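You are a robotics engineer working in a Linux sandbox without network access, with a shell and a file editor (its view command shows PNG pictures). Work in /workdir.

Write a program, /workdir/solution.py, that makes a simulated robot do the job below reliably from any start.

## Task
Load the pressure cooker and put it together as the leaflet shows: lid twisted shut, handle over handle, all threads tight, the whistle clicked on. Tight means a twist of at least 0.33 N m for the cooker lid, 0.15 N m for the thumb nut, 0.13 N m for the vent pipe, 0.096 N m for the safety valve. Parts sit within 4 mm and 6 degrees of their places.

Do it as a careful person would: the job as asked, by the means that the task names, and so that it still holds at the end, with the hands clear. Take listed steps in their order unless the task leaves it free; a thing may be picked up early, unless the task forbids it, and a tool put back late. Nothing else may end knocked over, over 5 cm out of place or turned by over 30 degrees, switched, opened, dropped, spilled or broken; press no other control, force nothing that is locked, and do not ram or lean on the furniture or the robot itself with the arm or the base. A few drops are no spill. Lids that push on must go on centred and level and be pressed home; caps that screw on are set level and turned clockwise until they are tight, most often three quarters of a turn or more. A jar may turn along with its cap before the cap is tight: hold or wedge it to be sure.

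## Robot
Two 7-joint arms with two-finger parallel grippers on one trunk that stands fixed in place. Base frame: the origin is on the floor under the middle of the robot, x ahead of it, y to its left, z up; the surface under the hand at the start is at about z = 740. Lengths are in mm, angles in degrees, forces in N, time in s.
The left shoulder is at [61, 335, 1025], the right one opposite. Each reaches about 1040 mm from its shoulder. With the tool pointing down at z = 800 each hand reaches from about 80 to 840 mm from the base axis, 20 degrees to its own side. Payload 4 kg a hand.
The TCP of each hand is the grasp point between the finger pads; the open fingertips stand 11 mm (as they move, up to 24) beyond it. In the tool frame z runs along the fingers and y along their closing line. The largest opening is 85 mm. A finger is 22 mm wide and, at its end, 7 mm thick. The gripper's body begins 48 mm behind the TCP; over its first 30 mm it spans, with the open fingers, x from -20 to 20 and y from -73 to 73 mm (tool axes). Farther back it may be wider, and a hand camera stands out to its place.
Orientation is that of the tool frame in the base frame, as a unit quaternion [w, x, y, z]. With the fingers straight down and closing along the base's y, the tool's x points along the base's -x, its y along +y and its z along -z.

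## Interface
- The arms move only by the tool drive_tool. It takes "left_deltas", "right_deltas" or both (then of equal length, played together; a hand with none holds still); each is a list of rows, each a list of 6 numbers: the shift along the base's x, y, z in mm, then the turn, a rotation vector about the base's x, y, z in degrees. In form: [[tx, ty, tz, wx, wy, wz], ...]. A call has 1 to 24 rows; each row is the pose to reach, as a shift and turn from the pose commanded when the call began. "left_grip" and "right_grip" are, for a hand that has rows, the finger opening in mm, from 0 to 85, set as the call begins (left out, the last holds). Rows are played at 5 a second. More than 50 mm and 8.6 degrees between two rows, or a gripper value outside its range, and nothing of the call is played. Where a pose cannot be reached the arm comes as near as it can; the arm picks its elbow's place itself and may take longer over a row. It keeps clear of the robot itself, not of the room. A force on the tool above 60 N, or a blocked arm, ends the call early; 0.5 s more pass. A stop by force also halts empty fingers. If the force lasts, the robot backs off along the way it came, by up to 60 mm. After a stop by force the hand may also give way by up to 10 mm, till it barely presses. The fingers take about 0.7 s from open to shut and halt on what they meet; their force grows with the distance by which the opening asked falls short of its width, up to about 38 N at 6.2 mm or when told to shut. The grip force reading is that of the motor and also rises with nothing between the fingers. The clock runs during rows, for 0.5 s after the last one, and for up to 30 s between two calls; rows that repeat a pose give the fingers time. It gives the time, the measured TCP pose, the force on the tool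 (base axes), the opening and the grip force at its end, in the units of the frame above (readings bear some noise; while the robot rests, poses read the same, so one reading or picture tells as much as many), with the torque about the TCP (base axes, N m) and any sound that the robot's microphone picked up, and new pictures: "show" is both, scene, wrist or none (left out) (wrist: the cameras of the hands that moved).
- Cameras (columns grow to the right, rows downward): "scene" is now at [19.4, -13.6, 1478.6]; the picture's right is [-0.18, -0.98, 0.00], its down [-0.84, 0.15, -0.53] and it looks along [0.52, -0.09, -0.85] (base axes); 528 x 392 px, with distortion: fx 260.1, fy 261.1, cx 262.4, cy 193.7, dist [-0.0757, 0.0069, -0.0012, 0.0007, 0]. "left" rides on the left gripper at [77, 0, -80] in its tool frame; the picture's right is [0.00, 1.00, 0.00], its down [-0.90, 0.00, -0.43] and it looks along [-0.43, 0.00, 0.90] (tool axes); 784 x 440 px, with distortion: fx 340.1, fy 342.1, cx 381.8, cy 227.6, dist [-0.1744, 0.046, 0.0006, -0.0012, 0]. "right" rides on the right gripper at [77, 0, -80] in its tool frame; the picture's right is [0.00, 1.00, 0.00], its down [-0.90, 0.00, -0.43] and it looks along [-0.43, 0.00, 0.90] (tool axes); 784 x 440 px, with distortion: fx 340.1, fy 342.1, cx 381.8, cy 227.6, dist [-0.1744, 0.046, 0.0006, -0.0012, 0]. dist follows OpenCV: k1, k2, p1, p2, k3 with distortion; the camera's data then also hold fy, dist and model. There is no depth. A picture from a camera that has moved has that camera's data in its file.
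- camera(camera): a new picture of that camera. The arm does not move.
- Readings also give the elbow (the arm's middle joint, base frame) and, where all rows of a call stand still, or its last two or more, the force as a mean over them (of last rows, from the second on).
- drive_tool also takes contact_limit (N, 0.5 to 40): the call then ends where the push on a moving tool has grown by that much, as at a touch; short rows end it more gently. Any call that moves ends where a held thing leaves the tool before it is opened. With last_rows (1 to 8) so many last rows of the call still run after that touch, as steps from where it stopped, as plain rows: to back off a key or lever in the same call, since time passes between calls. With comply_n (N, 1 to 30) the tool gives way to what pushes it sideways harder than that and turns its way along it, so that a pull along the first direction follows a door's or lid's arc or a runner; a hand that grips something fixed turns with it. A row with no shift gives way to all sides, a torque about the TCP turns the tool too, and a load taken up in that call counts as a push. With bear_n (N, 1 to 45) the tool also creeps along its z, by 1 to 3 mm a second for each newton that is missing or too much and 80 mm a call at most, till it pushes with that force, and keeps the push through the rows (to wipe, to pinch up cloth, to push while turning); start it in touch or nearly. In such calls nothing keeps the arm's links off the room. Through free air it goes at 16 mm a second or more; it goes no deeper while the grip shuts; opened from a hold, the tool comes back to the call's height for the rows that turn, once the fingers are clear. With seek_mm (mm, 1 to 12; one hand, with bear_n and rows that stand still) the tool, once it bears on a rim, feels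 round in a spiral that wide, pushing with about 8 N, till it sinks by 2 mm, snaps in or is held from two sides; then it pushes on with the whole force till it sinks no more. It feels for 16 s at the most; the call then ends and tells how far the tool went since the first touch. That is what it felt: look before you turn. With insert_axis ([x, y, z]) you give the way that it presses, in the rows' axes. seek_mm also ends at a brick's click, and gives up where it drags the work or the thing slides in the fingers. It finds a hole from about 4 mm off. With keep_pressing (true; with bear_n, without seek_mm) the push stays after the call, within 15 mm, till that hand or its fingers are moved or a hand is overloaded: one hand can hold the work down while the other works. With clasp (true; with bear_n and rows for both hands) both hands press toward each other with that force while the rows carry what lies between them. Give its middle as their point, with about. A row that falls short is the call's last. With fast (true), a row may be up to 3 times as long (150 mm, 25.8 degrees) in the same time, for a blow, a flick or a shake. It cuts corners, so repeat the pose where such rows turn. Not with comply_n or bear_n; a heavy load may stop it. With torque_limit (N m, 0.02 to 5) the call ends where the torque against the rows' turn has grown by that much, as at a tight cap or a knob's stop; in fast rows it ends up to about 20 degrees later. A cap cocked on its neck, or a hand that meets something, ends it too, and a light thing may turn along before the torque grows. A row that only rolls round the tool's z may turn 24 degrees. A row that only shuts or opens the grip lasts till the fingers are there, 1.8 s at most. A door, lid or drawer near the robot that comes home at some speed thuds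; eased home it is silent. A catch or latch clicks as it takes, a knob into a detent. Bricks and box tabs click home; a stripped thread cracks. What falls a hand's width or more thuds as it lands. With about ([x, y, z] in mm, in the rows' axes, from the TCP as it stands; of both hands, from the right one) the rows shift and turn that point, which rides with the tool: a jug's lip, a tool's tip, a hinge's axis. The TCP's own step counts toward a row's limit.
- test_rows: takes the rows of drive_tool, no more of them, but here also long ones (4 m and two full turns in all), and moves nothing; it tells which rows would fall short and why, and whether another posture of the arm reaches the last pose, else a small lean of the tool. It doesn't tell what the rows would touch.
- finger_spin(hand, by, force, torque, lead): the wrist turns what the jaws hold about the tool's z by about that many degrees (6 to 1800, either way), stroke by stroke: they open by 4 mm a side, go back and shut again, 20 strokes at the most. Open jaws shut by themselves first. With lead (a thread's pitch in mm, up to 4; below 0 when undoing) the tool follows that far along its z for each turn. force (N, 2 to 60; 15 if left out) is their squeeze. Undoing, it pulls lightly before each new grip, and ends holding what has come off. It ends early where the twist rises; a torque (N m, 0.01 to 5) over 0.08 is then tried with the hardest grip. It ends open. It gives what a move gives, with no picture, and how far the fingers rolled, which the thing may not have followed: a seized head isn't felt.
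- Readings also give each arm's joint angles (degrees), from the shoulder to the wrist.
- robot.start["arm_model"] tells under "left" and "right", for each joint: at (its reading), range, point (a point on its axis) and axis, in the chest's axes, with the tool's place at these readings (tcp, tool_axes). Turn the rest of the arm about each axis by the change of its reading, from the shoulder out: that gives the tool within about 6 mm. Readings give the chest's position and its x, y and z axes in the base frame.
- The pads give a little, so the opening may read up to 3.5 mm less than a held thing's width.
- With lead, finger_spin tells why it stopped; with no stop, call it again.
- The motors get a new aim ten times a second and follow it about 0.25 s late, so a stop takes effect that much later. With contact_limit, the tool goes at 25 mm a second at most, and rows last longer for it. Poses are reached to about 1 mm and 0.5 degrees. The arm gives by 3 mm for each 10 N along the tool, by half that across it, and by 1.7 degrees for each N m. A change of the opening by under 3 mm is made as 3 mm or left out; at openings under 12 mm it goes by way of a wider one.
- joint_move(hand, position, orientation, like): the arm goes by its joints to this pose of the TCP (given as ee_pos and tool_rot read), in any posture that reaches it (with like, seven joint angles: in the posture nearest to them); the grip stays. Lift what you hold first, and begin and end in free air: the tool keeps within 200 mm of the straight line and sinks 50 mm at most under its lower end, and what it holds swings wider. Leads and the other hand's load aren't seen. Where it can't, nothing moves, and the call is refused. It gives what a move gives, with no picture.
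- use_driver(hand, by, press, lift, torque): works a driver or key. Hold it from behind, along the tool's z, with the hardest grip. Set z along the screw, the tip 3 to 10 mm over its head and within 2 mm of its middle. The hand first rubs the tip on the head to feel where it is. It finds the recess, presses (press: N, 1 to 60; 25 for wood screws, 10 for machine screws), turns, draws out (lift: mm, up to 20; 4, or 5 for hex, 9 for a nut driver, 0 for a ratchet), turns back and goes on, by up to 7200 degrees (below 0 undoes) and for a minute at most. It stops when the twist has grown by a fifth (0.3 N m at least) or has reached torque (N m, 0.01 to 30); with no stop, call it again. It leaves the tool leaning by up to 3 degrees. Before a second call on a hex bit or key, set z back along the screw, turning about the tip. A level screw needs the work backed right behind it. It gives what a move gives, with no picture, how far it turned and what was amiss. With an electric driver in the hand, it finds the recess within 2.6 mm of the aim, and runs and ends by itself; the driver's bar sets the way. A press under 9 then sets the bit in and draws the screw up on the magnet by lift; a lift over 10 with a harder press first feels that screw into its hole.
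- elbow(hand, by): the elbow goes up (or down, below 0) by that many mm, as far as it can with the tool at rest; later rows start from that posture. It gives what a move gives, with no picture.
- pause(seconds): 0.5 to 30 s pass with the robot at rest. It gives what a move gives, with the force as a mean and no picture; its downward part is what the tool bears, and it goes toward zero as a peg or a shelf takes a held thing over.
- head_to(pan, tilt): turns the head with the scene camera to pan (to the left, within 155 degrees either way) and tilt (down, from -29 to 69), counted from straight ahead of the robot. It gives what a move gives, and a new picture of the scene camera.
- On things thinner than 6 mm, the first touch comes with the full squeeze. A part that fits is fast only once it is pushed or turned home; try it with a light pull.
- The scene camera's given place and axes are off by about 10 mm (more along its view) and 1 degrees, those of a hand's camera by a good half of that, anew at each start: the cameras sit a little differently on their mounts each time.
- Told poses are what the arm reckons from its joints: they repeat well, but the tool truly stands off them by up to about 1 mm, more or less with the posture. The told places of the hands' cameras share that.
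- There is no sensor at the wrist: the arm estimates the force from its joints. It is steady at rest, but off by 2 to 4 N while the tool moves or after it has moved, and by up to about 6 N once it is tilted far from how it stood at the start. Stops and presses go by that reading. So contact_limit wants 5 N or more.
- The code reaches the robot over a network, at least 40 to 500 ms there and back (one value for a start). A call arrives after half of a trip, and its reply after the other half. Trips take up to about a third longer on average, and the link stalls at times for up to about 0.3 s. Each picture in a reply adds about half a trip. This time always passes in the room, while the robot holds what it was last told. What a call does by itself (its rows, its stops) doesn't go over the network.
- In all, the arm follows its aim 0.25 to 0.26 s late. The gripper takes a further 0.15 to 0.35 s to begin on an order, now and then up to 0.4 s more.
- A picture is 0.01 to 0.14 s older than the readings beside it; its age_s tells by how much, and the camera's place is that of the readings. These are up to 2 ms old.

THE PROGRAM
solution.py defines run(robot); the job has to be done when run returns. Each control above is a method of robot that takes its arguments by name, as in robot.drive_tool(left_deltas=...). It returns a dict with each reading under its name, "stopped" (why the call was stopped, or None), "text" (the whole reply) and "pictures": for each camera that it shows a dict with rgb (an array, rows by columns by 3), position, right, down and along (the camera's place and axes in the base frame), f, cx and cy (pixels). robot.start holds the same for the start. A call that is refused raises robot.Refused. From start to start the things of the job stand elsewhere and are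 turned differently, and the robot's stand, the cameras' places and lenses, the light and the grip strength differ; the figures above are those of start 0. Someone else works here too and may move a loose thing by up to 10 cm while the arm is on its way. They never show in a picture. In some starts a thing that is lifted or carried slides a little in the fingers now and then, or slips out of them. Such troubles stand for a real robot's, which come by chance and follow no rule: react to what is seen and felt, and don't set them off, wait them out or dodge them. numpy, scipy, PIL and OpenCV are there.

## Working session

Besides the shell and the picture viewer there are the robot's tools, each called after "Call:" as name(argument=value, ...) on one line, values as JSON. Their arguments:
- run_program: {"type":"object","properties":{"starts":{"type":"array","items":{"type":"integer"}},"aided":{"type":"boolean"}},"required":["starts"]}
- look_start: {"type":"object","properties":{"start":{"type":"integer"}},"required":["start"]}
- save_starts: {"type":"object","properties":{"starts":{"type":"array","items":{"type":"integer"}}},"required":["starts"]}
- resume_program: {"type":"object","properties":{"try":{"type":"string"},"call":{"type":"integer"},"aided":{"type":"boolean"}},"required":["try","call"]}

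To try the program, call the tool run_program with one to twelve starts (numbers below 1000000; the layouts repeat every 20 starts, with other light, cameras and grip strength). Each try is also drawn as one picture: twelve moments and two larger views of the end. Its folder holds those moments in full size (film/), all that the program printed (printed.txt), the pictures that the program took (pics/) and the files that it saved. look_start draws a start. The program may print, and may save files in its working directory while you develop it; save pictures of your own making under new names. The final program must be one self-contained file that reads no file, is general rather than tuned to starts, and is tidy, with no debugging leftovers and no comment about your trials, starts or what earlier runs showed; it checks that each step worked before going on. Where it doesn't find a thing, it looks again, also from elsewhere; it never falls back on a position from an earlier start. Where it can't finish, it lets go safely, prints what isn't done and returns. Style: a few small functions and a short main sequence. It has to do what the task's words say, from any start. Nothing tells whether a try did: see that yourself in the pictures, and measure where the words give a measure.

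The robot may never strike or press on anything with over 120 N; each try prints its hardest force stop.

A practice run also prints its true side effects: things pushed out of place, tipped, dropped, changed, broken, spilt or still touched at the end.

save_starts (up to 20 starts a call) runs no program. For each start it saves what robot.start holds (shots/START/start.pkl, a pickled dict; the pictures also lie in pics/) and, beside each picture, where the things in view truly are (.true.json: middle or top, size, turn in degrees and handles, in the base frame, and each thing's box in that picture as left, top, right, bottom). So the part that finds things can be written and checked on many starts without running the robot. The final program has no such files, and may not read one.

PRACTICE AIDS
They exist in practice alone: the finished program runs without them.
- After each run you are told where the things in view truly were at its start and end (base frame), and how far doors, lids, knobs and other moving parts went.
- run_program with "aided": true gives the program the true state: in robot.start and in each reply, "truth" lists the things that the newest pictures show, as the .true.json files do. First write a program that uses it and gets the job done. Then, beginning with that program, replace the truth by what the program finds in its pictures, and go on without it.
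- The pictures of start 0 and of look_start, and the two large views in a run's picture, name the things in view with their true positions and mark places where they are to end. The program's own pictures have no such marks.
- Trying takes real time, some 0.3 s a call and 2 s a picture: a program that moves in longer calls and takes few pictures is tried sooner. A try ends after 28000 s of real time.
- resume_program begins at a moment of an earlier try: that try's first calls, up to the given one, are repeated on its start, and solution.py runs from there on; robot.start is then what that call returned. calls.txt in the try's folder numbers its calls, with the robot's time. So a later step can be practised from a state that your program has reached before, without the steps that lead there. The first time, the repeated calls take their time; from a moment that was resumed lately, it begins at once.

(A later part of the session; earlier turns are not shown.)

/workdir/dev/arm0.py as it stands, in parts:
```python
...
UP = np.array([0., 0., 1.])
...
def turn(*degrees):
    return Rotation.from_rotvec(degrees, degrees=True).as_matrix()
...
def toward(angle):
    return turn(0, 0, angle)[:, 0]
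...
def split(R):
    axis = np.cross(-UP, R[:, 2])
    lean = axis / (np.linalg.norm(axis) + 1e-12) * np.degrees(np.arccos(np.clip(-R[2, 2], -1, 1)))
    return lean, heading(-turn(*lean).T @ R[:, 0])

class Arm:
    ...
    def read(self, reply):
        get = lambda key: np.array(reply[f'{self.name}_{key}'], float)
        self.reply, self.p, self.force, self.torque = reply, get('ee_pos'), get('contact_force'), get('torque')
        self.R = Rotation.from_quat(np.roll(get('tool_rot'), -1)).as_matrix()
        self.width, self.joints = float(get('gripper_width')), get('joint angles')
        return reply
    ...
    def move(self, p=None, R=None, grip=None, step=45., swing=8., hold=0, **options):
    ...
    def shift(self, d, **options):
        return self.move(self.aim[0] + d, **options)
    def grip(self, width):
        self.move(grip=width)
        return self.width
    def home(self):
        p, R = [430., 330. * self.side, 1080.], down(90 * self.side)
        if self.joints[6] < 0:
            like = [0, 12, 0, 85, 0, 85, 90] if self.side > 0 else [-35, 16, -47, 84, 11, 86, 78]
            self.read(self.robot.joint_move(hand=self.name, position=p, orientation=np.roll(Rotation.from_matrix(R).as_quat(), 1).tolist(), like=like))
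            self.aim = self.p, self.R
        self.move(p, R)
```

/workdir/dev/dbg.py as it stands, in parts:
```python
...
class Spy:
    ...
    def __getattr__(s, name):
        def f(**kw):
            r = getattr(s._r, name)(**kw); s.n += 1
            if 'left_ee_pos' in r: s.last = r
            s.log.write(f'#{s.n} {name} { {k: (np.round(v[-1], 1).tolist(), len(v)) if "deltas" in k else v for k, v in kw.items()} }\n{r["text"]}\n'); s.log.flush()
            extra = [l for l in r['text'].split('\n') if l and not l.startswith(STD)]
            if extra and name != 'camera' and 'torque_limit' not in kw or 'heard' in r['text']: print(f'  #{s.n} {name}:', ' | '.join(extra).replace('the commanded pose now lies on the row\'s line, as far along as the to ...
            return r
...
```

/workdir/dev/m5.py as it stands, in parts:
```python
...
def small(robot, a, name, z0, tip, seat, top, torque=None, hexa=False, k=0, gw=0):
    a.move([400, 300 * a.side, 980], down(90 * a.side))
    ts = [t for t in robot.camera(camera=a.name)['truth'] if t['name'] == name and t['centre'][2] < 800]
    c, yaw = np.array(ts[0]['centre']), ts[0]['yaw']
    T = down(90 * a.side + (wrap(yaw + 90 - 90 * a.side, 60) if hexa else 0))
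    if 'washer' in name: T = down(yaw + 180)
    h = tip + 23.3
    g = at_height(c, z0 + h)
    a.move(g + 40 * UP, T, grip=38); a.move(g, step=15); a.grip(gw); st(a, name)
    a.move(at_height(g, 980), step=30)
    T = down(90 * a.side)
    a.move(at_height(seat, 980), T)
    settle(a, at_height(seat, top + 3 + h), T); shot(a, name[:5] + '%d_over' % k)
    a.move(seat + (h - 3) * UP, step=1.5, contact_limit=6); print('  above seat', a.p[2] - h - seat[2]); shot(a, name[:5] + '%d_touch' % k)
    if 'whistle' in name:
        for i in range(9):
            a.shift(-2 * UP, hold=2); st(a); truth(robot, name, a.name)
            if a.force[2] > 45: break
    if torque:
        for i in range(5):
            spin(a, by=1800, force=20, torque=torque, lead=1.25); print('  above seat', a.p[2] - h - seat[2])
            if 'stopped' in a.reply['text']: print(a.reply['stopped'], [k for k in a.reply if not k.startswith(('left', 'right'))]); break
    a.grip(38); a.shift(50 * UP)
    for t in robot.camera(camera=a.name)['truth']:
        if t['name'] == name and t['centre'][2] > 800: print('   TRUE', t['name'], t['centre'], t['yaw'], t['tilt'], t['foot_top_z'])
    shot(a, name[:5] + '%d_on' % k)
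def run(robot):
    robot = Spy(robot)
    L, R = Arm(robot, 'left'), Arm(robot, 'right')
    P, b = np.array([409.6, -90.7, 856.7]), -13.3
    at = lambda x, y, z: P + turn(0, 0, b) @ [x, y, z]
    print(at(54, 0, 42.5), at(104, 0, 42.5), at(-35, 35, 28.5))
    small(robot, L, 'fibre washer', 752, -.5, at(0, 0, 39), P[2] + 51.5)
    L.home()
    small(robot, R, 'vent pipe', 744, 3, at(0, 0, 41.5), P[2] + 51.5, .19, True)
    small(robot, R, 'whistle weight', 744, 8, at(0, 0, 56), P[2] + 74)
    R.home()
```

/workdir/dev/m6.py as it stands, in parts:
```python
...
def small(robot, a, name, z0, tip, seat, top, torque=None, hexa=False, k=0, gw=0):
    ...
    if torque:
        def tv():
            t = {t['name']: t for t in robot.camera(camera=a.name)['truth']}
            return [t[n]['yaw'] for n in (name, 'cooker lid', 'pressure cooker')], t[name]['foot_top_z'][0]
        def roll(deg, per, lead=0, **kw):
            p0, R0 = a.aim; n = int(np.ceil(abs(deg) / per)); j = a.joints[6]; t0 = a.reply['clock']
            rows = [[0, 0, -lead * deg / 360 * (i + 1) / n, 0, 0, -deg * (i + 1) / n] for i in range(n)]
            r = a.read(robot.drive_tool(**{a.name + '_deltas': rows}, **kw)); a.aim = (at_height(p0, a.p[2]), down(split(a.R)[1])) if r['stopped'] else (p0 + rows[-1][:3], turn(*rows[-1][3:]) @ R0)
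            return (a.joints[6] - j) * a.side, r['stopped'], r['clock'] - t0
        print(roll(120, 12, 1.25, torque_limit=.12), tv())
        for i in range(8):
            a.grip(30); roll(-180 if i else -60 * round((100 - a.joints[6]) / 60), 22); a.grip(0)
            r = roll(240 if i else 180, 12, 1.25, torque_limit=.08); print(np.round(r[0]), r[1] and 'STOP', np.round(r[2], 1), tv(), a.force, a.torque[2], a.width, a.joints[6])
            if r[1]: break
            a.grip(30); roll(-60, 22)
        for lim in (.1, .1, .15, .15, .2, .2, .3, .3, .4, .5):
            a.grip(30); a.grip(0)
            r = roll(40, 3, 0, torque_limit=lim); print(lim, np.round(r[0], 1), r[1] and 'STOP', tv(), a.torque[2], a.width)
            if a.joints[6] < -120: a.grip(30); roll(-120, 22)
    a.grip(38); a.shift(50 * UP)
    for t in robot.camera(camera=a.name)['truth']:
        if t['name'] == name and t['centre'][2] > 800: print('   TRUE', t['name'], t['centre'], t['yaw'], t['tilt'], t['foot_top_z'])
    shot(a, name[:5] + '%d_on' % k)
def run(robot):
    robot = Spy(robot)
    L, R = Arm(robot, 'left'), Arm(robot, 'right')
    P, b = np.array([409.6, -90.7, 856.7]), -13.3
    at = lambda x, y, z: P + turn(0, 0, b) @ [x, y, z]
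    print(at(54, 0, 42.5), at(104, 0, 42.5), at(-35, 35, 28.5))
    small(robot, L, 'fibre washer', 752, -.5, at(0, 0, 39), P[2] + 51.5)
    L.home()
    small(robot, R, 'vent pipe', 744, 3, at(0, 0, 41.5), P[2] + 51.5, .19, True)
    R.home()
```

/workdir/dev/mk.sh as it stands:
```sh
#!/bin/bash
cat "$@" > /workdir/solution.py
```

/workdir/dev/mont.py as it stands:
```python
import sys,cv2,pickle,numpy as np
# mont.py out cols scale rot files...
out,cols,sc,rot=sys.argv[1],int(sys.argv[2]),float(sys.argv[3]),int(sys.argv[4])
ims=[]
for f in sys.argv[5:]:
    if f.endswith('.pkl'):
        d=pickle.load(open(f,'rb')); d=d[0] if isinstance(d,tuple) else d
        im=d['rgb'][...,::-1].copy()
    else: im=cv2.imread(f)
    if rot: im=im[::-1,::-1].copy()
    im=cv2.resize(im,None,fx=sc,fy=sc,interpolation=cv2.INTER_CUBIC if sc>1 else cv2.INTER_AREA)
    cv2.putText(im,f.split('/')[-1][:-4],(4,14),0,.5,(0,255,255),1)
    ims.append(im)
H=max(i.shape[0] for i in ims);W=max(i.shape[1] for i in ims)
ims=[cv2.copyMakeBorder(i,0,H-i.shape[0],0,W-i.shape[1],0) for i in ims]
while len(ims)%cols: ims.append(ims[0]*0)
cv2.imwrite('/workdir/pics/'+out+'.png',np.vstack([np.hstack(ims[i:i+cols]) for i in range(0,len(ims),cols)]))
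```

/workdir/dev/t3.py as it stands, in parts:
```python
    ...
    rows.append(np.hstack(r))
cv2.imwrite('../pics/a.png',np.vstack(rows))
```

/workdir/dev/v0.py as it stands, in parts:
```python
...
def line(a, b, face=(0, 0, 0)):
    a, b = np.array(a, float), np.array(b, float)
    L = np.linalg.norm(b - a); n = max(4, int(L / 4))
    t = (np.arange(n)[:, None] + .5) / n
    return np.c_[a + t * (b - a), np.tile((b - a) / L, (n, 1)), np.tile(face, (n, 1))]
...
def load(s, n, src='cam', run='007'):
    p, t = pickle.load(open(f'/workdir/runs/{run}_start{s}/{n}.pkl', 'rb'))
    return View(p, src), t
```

Call:
resume_program(try="014_start0", call=163, aided=true)

```text
start 0: the program ran to its end; ended at 393 s after 90 calls; force stops 0; side effects: none; picture: runs/018_start0/film.png
truly, at the start (base frame, mm): pressure cooker middle [465.0, -88.0, 805.0], turned -88.0 degrees; ring trivet middle [353.0, -303.0, 752.0], turned -91.0 degrees; dal pan middle [512.0, -334.0, 765.0], turned -91.0 degrees; rice pan middle [355.0, -461.0, 765.0], turned -91.0 degrees; pan cover middle [354.0, 150.0, 757.0], turned -86.0 degrees; gasket middle [512.0, -334.0, 755.0], turned -91.0 degrees; lid handle middle [618.0, 110.0, 757.0], turned 104.0 degrees; fibre washer middle [309.0, 351.0, 753.0], turned -86.0 degrees; fibre washer middle [312.0, 299.0, 753.0], turned -86.0 degrees; cooker lid middle [499.0, 274.0, 770.0], turned -176.0 degrees; thumb nut middle [362.0, 351.0, 750.0], turned -86.0 degrees; thumb nut middle [365.0, 299.0, 750.0], turned -86.0 degrees; vent pipe middle [559.0, -494.0, 760.0], turned -91.0 degrees; safety valve middle [331.0, 246.0, 752.0], turned -86.0 degrees; whistle weight middle [484.0, -492.0, 761.0], turned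 -91.0 degrees; cooker pans tray middle [447.0, -386.0, 746.0], turned -91.0 degrees
truly, at the end (base frame, mm): pressure cooker middle [461.0, -104.0, 805.0], turned -105.0 degrees; lid handle middle [522.0, -116.0, 894.0], turned -103.0 degrees; fibre washer middle [409.0, -91.0, 897.0], turned -90.0 degrees; fibre washer middle [312.0, 299.0, 753.0], turned -86.0 degrees; cooker lid middle [427.0, -95.0, 883.0], turned -103.0 degrees; thumb nut middle [362.0, 351.0, 750.0], turned -86.0 degrees; thumb nut middle [365.0, 299.0, 750.0], turned -86.0 degrees; vent pipe middle [409.0, -91.0, 918.0], turned 142.0 degrees; safety valve middle [331.0, 246.0, 752.0], turned -86.0 degrees; whistle weight middle [484.0, -492.0, 761.0], turned -91.0 degrees; cooker pans tray middle [446.0, -386.0, 746.0], turned -91.0 degrees; cooker lid tray middle [441.0, 238.0, 746.0], turned -86.0 degrees
[ 462.2 -103.1  899.2] [ 510.8 -114.6  899.2] [383.6 -48.6 885.2]
#5 fibre washer l p [309.1 351.  774.4] yaw 94.3 F [-1.2  0.5  0.3] T [-0.09, -0.19, 0.12] w 24.8 j7 53.0
  #13 drive_tool: stopped in row 13 (left hand): TOUCH; ONLINE
  above seat 1.5
   TRUE fibre washer [409.0, -91.0, 897.0] -90.0 0 [896.0, 899.0]
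#24 vent pipe r p [ 558.8 -495.5  771.4] yaw -61.0 F [-0.2 -1.3  1. ] T [0.12, -0.06, -0.16] w 20.0 j7 104.4
  #32 drive_tool: stopped in row 7 (right hand): TOUCH; ONLINE
  above seat 5.5
(np.float64(103.30000000000001), None, 3.6000000000000227) ([120.0, -103.0, -105.0], 902.0)
3.0 STOP 1.1 ([116.0, -103.0, -105.0], 902.0) [0.5 0.7 0.9] -0.12 20.0 59.4
0.1 2.1 STOP ([114.0, -103.0, -105.0], 902.0) -0.1 20.0
0.1 10.4 STOP ([102.0, -103.0, -105.0], 902.0) -0.03 20.0
0.15 33.7 None ([62.0, -103.0, -105.0], 902.0) 0.11 20.0
0.15 33.4 None ([22.0, -103.0, -105.0], 902.0) -0.12 20.0
0.2 32.8 None ([-18.0, -103.0, -105.0], 902.0) 0.01 20.0
0.2 33.0 None ([-58.0, -103.0, -105.0], 902.0) 0.09 20.0
0.3 33.8 None ([-98.0, -103.0, -105.0], 901.0) -0.06 20.0
0.3 34.5 None ([-138.0, -103.0, -105.0], 901.0) -0.02 20.0
0.4 34.2 None ([-178.0, -103.0, -105.0], 901.0) -0.08 20.0
0.5 32.5 None ([142.0, -103.0, -105.0], 901.0) -0.05 20.0
   TRUE vent pipe [409.0, -91.0, 918.0] 142.0 0 [901.0, 934.0]
```

```bash
cd /workdir/dev
python3 - <<'EOF'
s=open('m5.py').read()
i=s.index("        for i in range(5):\n            spin"); j=s.index("    a.grip(38); a.shift(50 * UP)")
s=s[:i]+'''        def tv():
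            t = {t['name']: t for t in robot.camera(camera=a.name)['truth'] if t['centre'][2] > 800}
            return [t[n]['yaw'] for n in (name, 'cooker lid', 'pressure cooker')], t[name]['foot_top_z'][0]
        def sp(**kw):
            t0 = a.reply['clock']; r = a.read(robot.finger_spin(hand=a.name, **kw)); a.aim = a.p, a.R
            print(kw['force'], kw['torque'], 'rolled', r['fingers rolled'], r['strokes'], (r['stopped'] or '')[-22:], 'yaw %.0f' % split(a.R)[1], *tv(), 't%.0f' % (r['clock'] - t0))
            return r['stopped']
        for i in range(5):
            if sp(by=1800, force=10, torque=.06, lead=1.25): break
        a.move(R=turn(0, 0, 120 * (a.joints[6] * a.side > 30)) @ a.aim[1])
        for T in (.1, .15, .2, .3, .45):
            for i in range(4):
                if sp(by=12, force=60, torque=T, lead=1.25): break
'''+s[j:]
s=s.replace("    small(robot, R, 'whistle weight', 744, 8, at(0, 0, 56), P[2] + 74)\n","")
s=s.replace("    R.home()\n","    R.home()\n    small(robot, L, 'thumb nut', 744, 3, at(104, 0, 42.5), P[2] + 52.5, .22, k=1)\n")
open('m6.py','w').write(s)
s=open('dbg.py').read()
s=s.replace("name != 'camera' and","name not in ('camera', 'finger_spin') and")
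open('dbg.py','w').write(s)
EOF
./mk.sh arm0.py dbg.py m6.py
```

```text
(no output)
```

Call:
resume_program(try="014_start0", call=163, aided=true)

```text
start 0: the program crashed; ended at 509 s after 70 calls; force stops 0; side effects: pc handle is still touched; picture: runs/019_start0/film.png
truly, at the start (base frame, mm): pressure cooker middle [465.0, -88.0, 805.0], turned -88.0 degrees; ring trivet middle [353.0, -303.0, 752.0], turned -91.0 degrees; dal pan middle [512.0, -334.0, 765.0], turned -91.0 degrees; rice pan middle [355.0, -461.0, 765.0], turned -91.0 degrees; pan cover middle [354.0, 150.0, 757.0], turned -86.0 degrees; gasket middle [512.0, -334.0, 755.0], turned -91.0 degrees; lid handle middle [618.0, 110.0, 757.0], turned 104.0 degrees; fibre washer middle [309.0, 351.0, 753.0], turned -86.0 degrees; fibre washer middle [312.0, 299.0, 753.0], turned -86.0 degrees; cooker lid middle [499.0, 274.0, 770.0], turned -176.0 degrees; thumb nut middle [362.0, 351.0, 750.0], turned -86.0 degrees; thumb nut middle [365.0, 299.0, 750.0], turned -86.0 degrees; vent pipe middle [559.0, -494.0, 760.0], turned -91.0 degrees; safety valve middle [331.0, 246.0, 752.0], turned -86.0 degrees; whistle weight middle [484.0, -492.0, 761.0], turned -91.0 degrees; cooker pans tray middle [447.0, -386.0, 746.0], turned -91.0 degrees
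truly, at the end (base frame, mm): pressure cooker middle [457.0, -114.0, 805.0], turned -118.0 degrees; lid handle middle [515.0, -137.0, 894.0], turned -115.0 degrees; fibre washer middle [409.0, -89.0, 897.0], turned -102.0 degrees; fibre washer middle [312.0, 299.0, 753.0], turned -86.0 degrees; cooker lid middle [426.0, -96.0, 884.0], turned -115.0 degrees; thumb nut middle [306.0, -343.0, 750.0], turned 136.0 degrees; thumb nut middle [365.0, 299.0, 750.0], turned -86.0 degrees; vent pipe middle [410.0, -89.0, 915.0], turned -138.0 degrees; safety valve middle [331.0, 246.0, 752.0], turned -86.0 degrees; whistle weight middle [484.0, -492.0, 761.0], turned -91.0 degrees; cooker leaflet middle [827.0, -192.0, 873.0], turned -96.0 degrees; cooker pans tray middle [446.0, -386.0, 746.0], turned -91.0 degrees; cooker lid tray middle [441.0, 238.0, 746.0], turned -86.0 degrees
 899.2] [383.6 -48.6 885.2]
#5 fibre washer l p [309.1 351.  774.4] yaw 94.3 F [-1.2  0.5  0.3] T [-0.09, -0.19, 0.12] w 24.8 j7 53.0
  #13 drive_tool: stopped in row 13 (left hand): TOUCH; ONLINE
  above seat 1.5
   TRUE fibre washer [409.0, -91.0, 897.0] -90.0 0 [896.0, 899.0]
#24 vent pipe r p [ 558.8 -495.5  771.4] yaw -61.0 F [-0.2 -1.3  1. ] T [0.12, -0.06, -0.16] w 20.0 j7 104.4
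  #32 drive_tool: stopped in row 7 (right hand): TOUCH; ONLINE
  above seat 5.5
10 0.06 rolled 990.0 6  yaw 0 [-30.0, -103.0, -105.0] 899.0 t70
10 0.06 rolled 71.0 3 o the torque asked for yaw 97 [-114.0, -103.0, -105.0] 899.0 t23
60 0.1 rolled 1.0 2 o the torque asked for yaw -144 [-115.0, -103.0, -105.0] 899.0 t13
60 0.15 rolled 1.0 2 o the torque asked for yaw -146 [-116.0, -103.0, -105.0] 899.0 t13
60 0.2 rolled 1.0 2 o the torque asked for yaw -149 [-120.0, -103.0, -105.0] 899.0 t13
60 0.3 rolled 1.0 2 o the torque asked for yaw -154 [-124.0, -101.0, -105.0] 899.0 t13
60 0.45 rolled 1.0 2 o the torque asked for yaw -171 [-140.0, -116.0, -118.0] 899.0 t14
   TRUE vent pipe [411.0, -89.0, 915.0] -140.0 0 [899.0, 932.0]
#59 thumb nut l p [361.1 351.5 769.8] yaw 90.1 F [-0.3 -0.9 -0.2] T [0.16, -0.04, 0.06] w 24.8 j7 51.6
  above seat -0.7000000000000455
  #69 finger_spin: heard: thud | fingers rolled: 70.0 | strokes: 2 | stopped: the grip shut on nothing
Traceback (most recent call last):
  File "solution.py", line 168, in run
    small(robot, L, 'thumb nut', 744, 3, at(104, 0, 42.5), P[2] + 52.5, .22, k=1)
    ~~~~~^^^^^^^^^^^^^^^^^^^^^^^^^^^^^^^^^^^^^^^^^^^^^^^^^^^^^^^^^^^^^^^^^^^^^^^^
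  File "solution.py", line 149, in small
    if sp(by=1800, force=10, torque=.06, lead=1.25): break
       ~~^^^^^^^^^^^^^^^^^^^^^^^^^^^^^^^^^^^^^^^^^^
  File "solution.py", line 146, in sp
    print(kw['force'], kw['torque'], 'rolled', r['fingers rolled'], r['strokes'], (r['stopped'] or '')[-22:], 'yaw %.0f' % split(a.R)[1], *tv(), 't%.0f' % (r['clock'] - t0))
                                                                                                                                           ~~^^
  File "solution.py", line 143, in tv
    return [t[n]['yaw'] for n in (name, 'cooker lid', 'pressure cooker')], t[name]['foot_top_z'][0]
            ~^^^
KeyError: 'thumb nut'
```

```bash
cd /workdir/dev
cat > lay.py <<'EOF'
import json,glob,numpy as np,cv2
from arm0 import *
ims=[]
for s in range(20):
    T=[]
    for f in glob.glob(f'../shots/{s}/pics/*.true.json'):
        for t in json.load(open(f))['things']:
            if not any(t['name']==u['name'] and t['centre']==u['centre'] for u in T): T.append(t)
    im=np.full((250,390,3),255,np.uint8)
    px=lambda p:(int(195-p[1]*.3),int(270-p[0]*.3))
    for sg,col in((1,(255,200,200)),(-1,(200,200,255))): cv2.circle(im,px([61,335*sg]),int(665*.3),col,1)
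    for t in T:
        c=np.array(t['centre']);n=t['name'];R=turn(0,0,t['yaw']);w,l,_=t['size']
        if n=='pressure cooker':
            a=c-53.5*toward(t['yaw']+90); cv2.circle(im,px(a),int(77*.3),(0,0,0),2); cv2.line(im,px(a),px(a+195*toward(t['yaw']+90)),(0,0,0),2); cv2.circle(im,px(a+104*toward(t['yaw']+90)),3,(255,0,0),-1)
        elif n=='cooker lid':
            a=c-18*toward(t['yaw']+90); cv2.circle(im,px(a),int(91*.3),(90,90,90),1); cv2.line(im,px(a),px(a+128*toward(t['yaw']+90)),(90,90,90),1)
        elif abs(w-l)<5: cv2.circle(im,px(c),int(w*.15),(0,0,200) if 'valve' in n else (0,120,0),1)
        else:
            cv2.polylines(im,[np.array([px(c+R@[a*w/2,b*l/2,0]) for a,b in((1,1),(1,-1),(-1,-1),(-1,1))])],True,(0,0,0) if 'handle' in n else (200,100,0),1)
            if 'handle' in n: cv2.circle(im,px(c-62*toward(t['yaw']+90)),3,(0,0,255),-1); cv2.putText(im,str(t['tilt']),px(c+[0,-20,0]),0,.4,(0,0,255))
    cv2.putText(im,str(s),(5,15),0,.5,(0,0,0)); ims.append(im)
cv2.imwrite('../pics/a.png',np.vstack([np.hstack(ims[i:i+4]) for i in range(0,20,4)]))
EOF
python3 lay.py
```

```text
(no output)
```

View /workdir/pics/a.png

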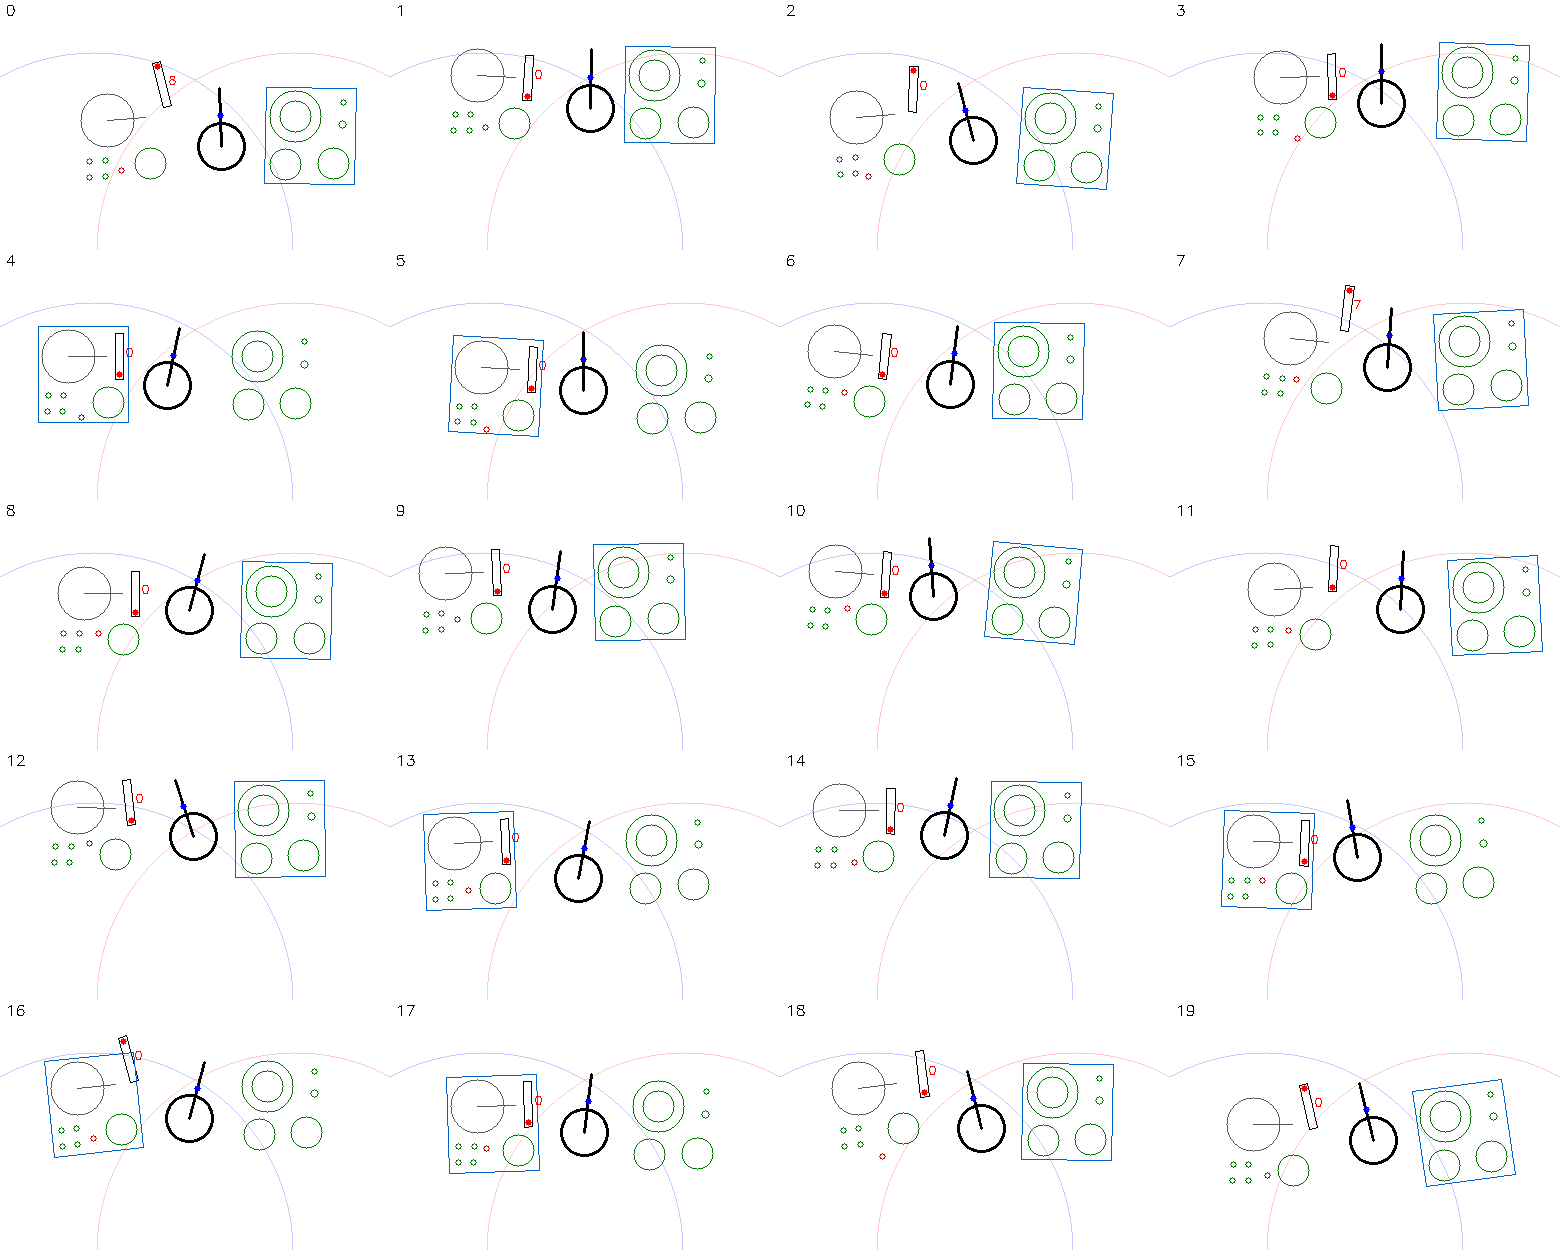

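View /workdir/pics/scenes1.png

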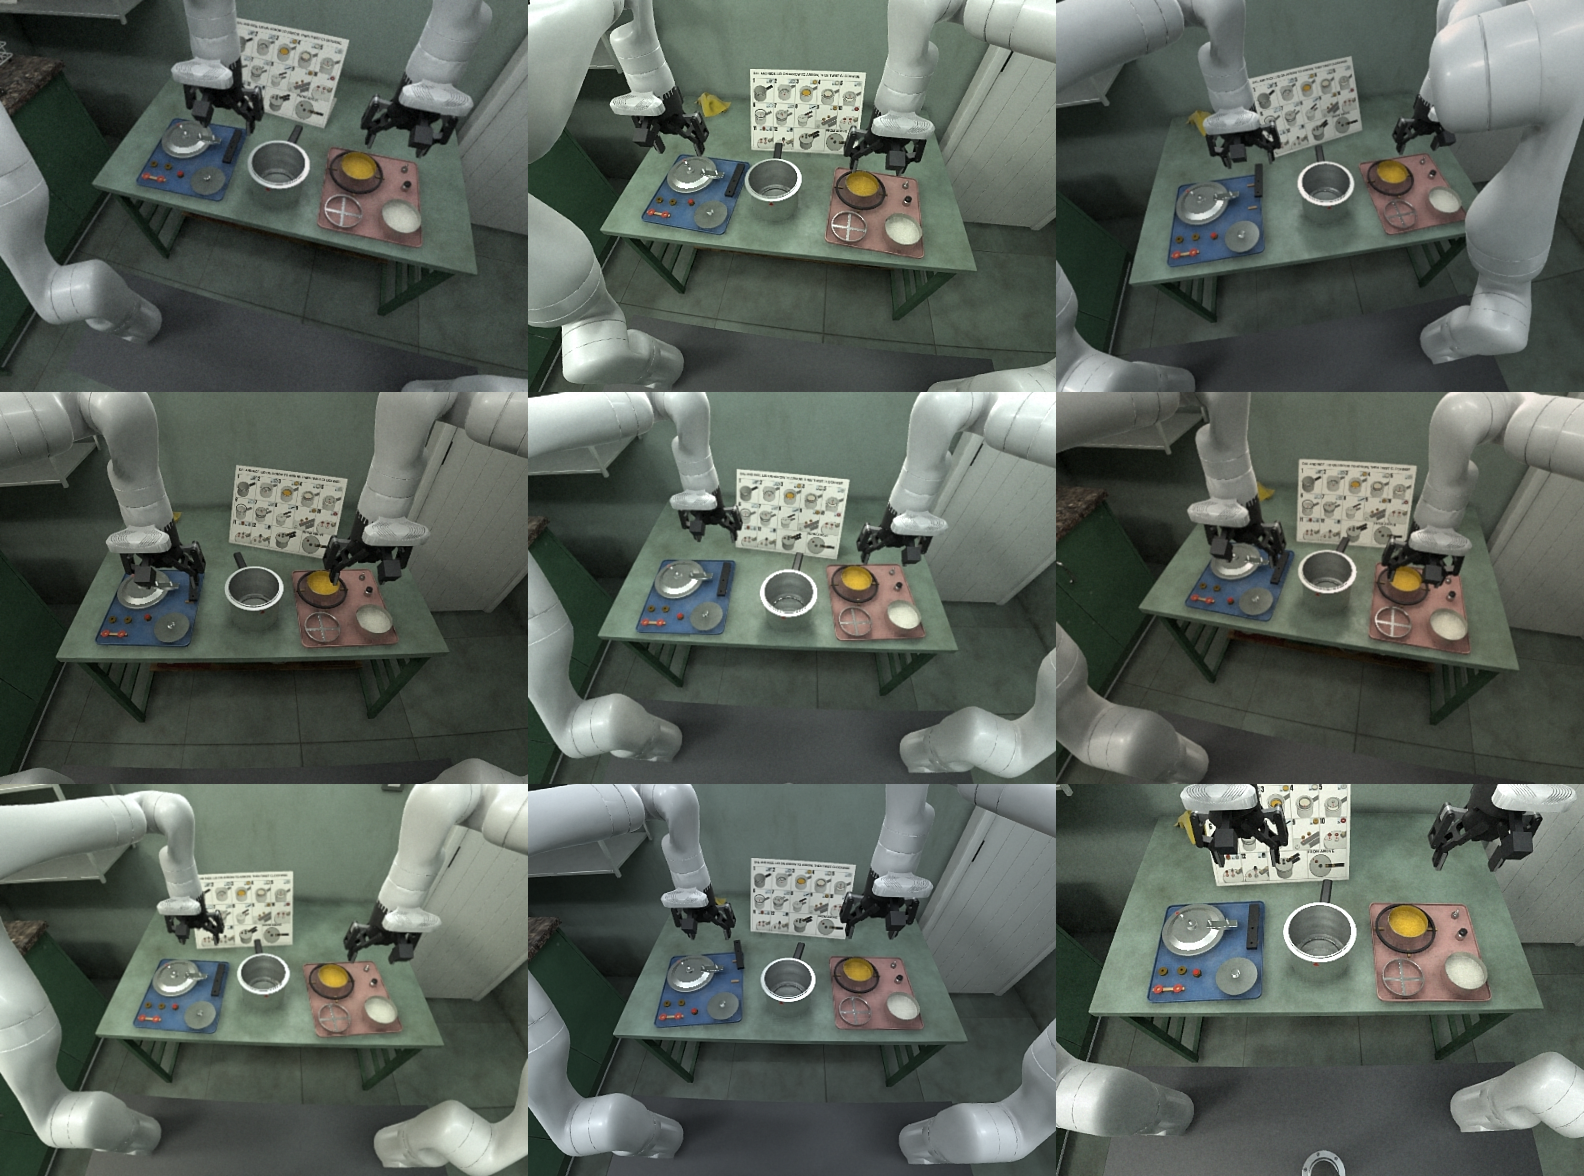

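```bash
cd /workdir/dev
cat > c1.py <<'EOF'
import pickle,json,glob,numpy as np,cv2
from base import *
np.set_printoptions(precision=2,suppress=True,linewidth=200)
S={}
for s in range(20):
    st=pickle.load(open(f'../shots/{s}/start.pkl','rb'))
    for h in('left','right'):
        p=st['pictures'][h]; im=cv2.GaussianBlur(p['rgb'].astype(np.float32),(0,0),.8)
        for t in json.load(open(f'../shots/{s}/pics/000_{h}.true.json'))['things']:
            l,u,r,d=t['box']; b=im[max(u-4,0):d+4,max(l-4,0):r+4].reshape(-1,3)
            if len(b)<100 or l<=0 or u<=0 or r>=783 or d>=439: continue
            c=b/(b.sum(1,keepdims=True)+15); n=t['name']
            k={'fibre washer':c[:,0]-c[:,1],'safety valve':c[:,0]-c[:,1],'thumb nut':c[:,1]-c[:,2],'dal pan':c[:,1]-c[:,2],'rice pan':b.min(1),'gasket':-b.max(1),'lid handle':-b.max(1),'whistle weight':-b.max(1),'cooker pans tray':c[:,0]-c[:,1]-3*(c[:,1]-c[:,2]).clip(0)}.get(n)
            if k is None: continue
            q=.75 if 'tray' in n else .9
            m=b[k>=np.quantile(k,q)]; S.setdefault(n,[]).append(np.r_[np.median(m,0),np.median(im.max(2))])
for n,v in S.items():
    v=np.array(v); c=v[:,:3]/v[:,:3].sum(1,keepdims=True)
    f=np.c_[c[:,0]-c[:,1],c[:,1]-c[:,2],v[:,:3].max(1),v[:,:3].max(1)/v[:,3]]
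    print(n,len(v)); print('  ',np.quantile(f,[0,.1,.5,.9,1],axis=0).T.round(2).tolist())
EOF
python3 c1.py; cat t5.py | head -60; python3 mont.py a 3 .66 1 ../runs/007_start{6,12,19}/left_high.pkl ../runs/007_start{6,12,19}/right_high.pkl ../runs/007_start{6,12,19}/right_pipe.pkl ../runs/007_start{6,12,19}/left_pot0.pkl
```

```text
from t4 import *
def pfit(V, x, mod, q0, reaches=(5, 3, 2, 2)):
    q = np.array(q0, float); x = np.array(x, float)
    for reach in reaches:
        E = [(v, *v.edges(mod(q), x, reach)) for v in V]
        def res(y):
            P = mod(y)[:, :3] @ poseR(x).T + x[:3]
            return np.concatenate([w * ((v.px(P[i]) - uv) * nn).sum(1) for v, i, uv, nn, w in E] + [(y - q0) * .02])
        o = least_squares(res, q, loss='cauchy', f_scale=.5); q = o.x
    return q.round(2), float(round(np.median(abs(o.fun)), 2))
def ring_(r, z, side=0, at=(0, 0), n=40):
    m = ring(n - 16, z, side); m[:, :2] = m[:, :2] * r / (n - 16) + at; return m
def line_(a, b, face=(0, 0, 0), n=16):
    a, b = np.array(a, float), np.array(b, float); t = (np.arange(n)[:, None] + .5) / n
    return np.c_[a + t * (b - a), np.tile((b - a) / np.linalg.norm(b - a), (n, 1)), np.tile(face, (n, 1))]
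def hexa(r, z, a0=0, side=0):
    a = np.radians(a0 + 60 * np.arange(7) - 30); p = np.c_[np.cos(a), np.sin(a), 0 * a] * r / np.cos(np.pi / 6) + [0, 0, z]
    return np.concatenate([line_(p[i], p[i + 1], side * (p[i] + p[i + 1]) * [1, 1, 0], 4) for i in range(6)])
if __name__ == '__main__':
  for s in (6, 18, 19):
    m = pickle.load(open(f'mount_left{s}.pkl', 'rb'))
    def LV(*n):
        V = [load(s, 'left_' + k)[0] for k in n]
        for v in V: v.mount(m)
        return V
    V = LV('cal1', 'cal2', 'cal3', 'cal4', 'cal5', 'cal6', 'lid', 'lid0', 'lid1', 'handle')
    T = {t['name']: t for t in load(s, 'left_cal0')[1] + load(s, 'left_handle')[1]}
    t = T['cooker lid']; a = t['yaw'] + 90
    x = np.r_[np.array(t['centre'][:2]) - 18 * np.array([np.cos(np.radians(a)), np.sin(np.radians(a))]), 744, 0, 0, a]
    x = fit([np.r_[ring(75, 18), ring(57, 27), ring(14, 39)]], [x], [9, 9, 3, 0, 0, 0], V)[0][0]
    q, e = pfit(V, x, lambda q: np.r_[line_((45, q[0] + 45 * q[3] / 57.3, q[2]), (125, q[0] + 125 * q[3] / 57.3, q[2]), (0, -1, 0)), line_((45, -q[0] + 45 * q[3] / 57.3, q[2]), (125, -q[0] + 125 * q[3] / 57.3, q[2]), (0, 1, 0))], [11, 0, 30, 0])
    x[5] += q[3]
    print(s, 'lid', x, 'bracket hw,_,z,dyaw', q, e)
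    print(' ends', pfit(V, x, lambda q: line_((q[0], -9, q[1]), (q[0], 9, q[1])), [42, 30]), pfit(V, x, lambda q: line_((q[0], -9, q[1]), (q[0], 9, q[1])), [127, 30]))
    for nm, q0 in (('stud1', [3, 51, 56, 0]), ('stud2', [3, 51, 106, 0]), ('boss2', [11, 31, -34, 34]), ('bstud', [3.5, 41, -34, 34]), ('cstud', [3.5, 51, 0, 0])):
        print(' ', nm, pfit(V, x, lambda q: ring_(q[0], q[1], 0, q[2:]), q0))
    print('  skirt', pfit(V, x, lambda q: ring_(q[0], q[1], -1), [91.5, 16]), pfit(V, x, lambda q: ring_(q[0], q[1], 1), [91.5, 0]))
    t = T['lid handle']; x = np.array([*t['centre'][:2], t['foot_top_z'][0], 0, 0, t['yaw'] + 90])
    box = lambda q: np.r_[line_((-q[0], q[1], 12), (q[0], q[1], 12), (0, -1, 0)), line_((-q[0], -q[1], 12), (q[0], -q[1], 12), (0, 1, 0)), line_((q[0], -q[1], 12), (q[0], q[1], 12), (-1, 0, 0)), line_((-q[0], -q[1], 12), (-q[0], q[1], 12), (1, 0, 0)),
                          line_((-q[0], q[1], 0), (q[0], q[1], 0), (0, 1, 0)), line_((-q[0], -q[1], 0), (q[0], -q[1], 0), (0, -1, 0))]
    x = fit([box([75.5, 13.5])], [x], [9, 9, 3, 2, 2, 3], V)[0][0]
    print(' handle', x, pfit(V, x, box, [75.5, 13.5]), [pfit(V, x, lambda q: ring_(q[0], q[1], 0, q[2:]), [3.3, 12, k, 0]) for k in (-62, -12)])
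    t = T['safety valve']; x = np.array([*t['centre'][:2], t['foot_top_z'][0], 0, 0, t['yaw']]); V = LV('cal1', 'cal2', 'cal3', 'cal4', 'valve', 'nut', 'cover')
    x = fit([np.r_[hexa(9.5, 12)]], [x], [9, 9, 0, 0, 0, 9], V)[0][0]
    print(' valve', x, pfit(V, x, lambda q: hexa(q[0], q[1]), [9.5, 12]), pfit(V, x, lambda q: ring_(q[0], q[1], -1), [7, 15]), pfit(V, x, lambda q: ring_(q[0], q[1], 1), [7.3, 12]))
    V = LV('pot0', 'pot1'); t = [t for t in load(s, 'left_pot0')[1] if t['name'] == 'pressure cooker'][0]; a = t['yaw'] + 90
    x = np.r_[np.array(t['centre'][:2]) - 53.5 * np.array([np.cos(np.radians(a)), np.sin(np.radians(a))]), 740, 0, 0, a]
    print(' pot', pfit(V, x, lambda q: ring_(q[0], q[1], -1, q[2:]), [87, 123, 0, 0]), pfit(V, x, lambda q: ring_(q[0], q[1], 0, q[2:]), [78, 130, 0, 0]))Traceback (most recent call last):
  File "/workdir/dev/c1.py", line 10, in <module>
    l,u,r,d=t['box']; b=im[max(u-4,0):d+4,max(l-4,0):r+4].reshape(-1,3)
            ~^^^^^^^
KeyError: 'box'
```

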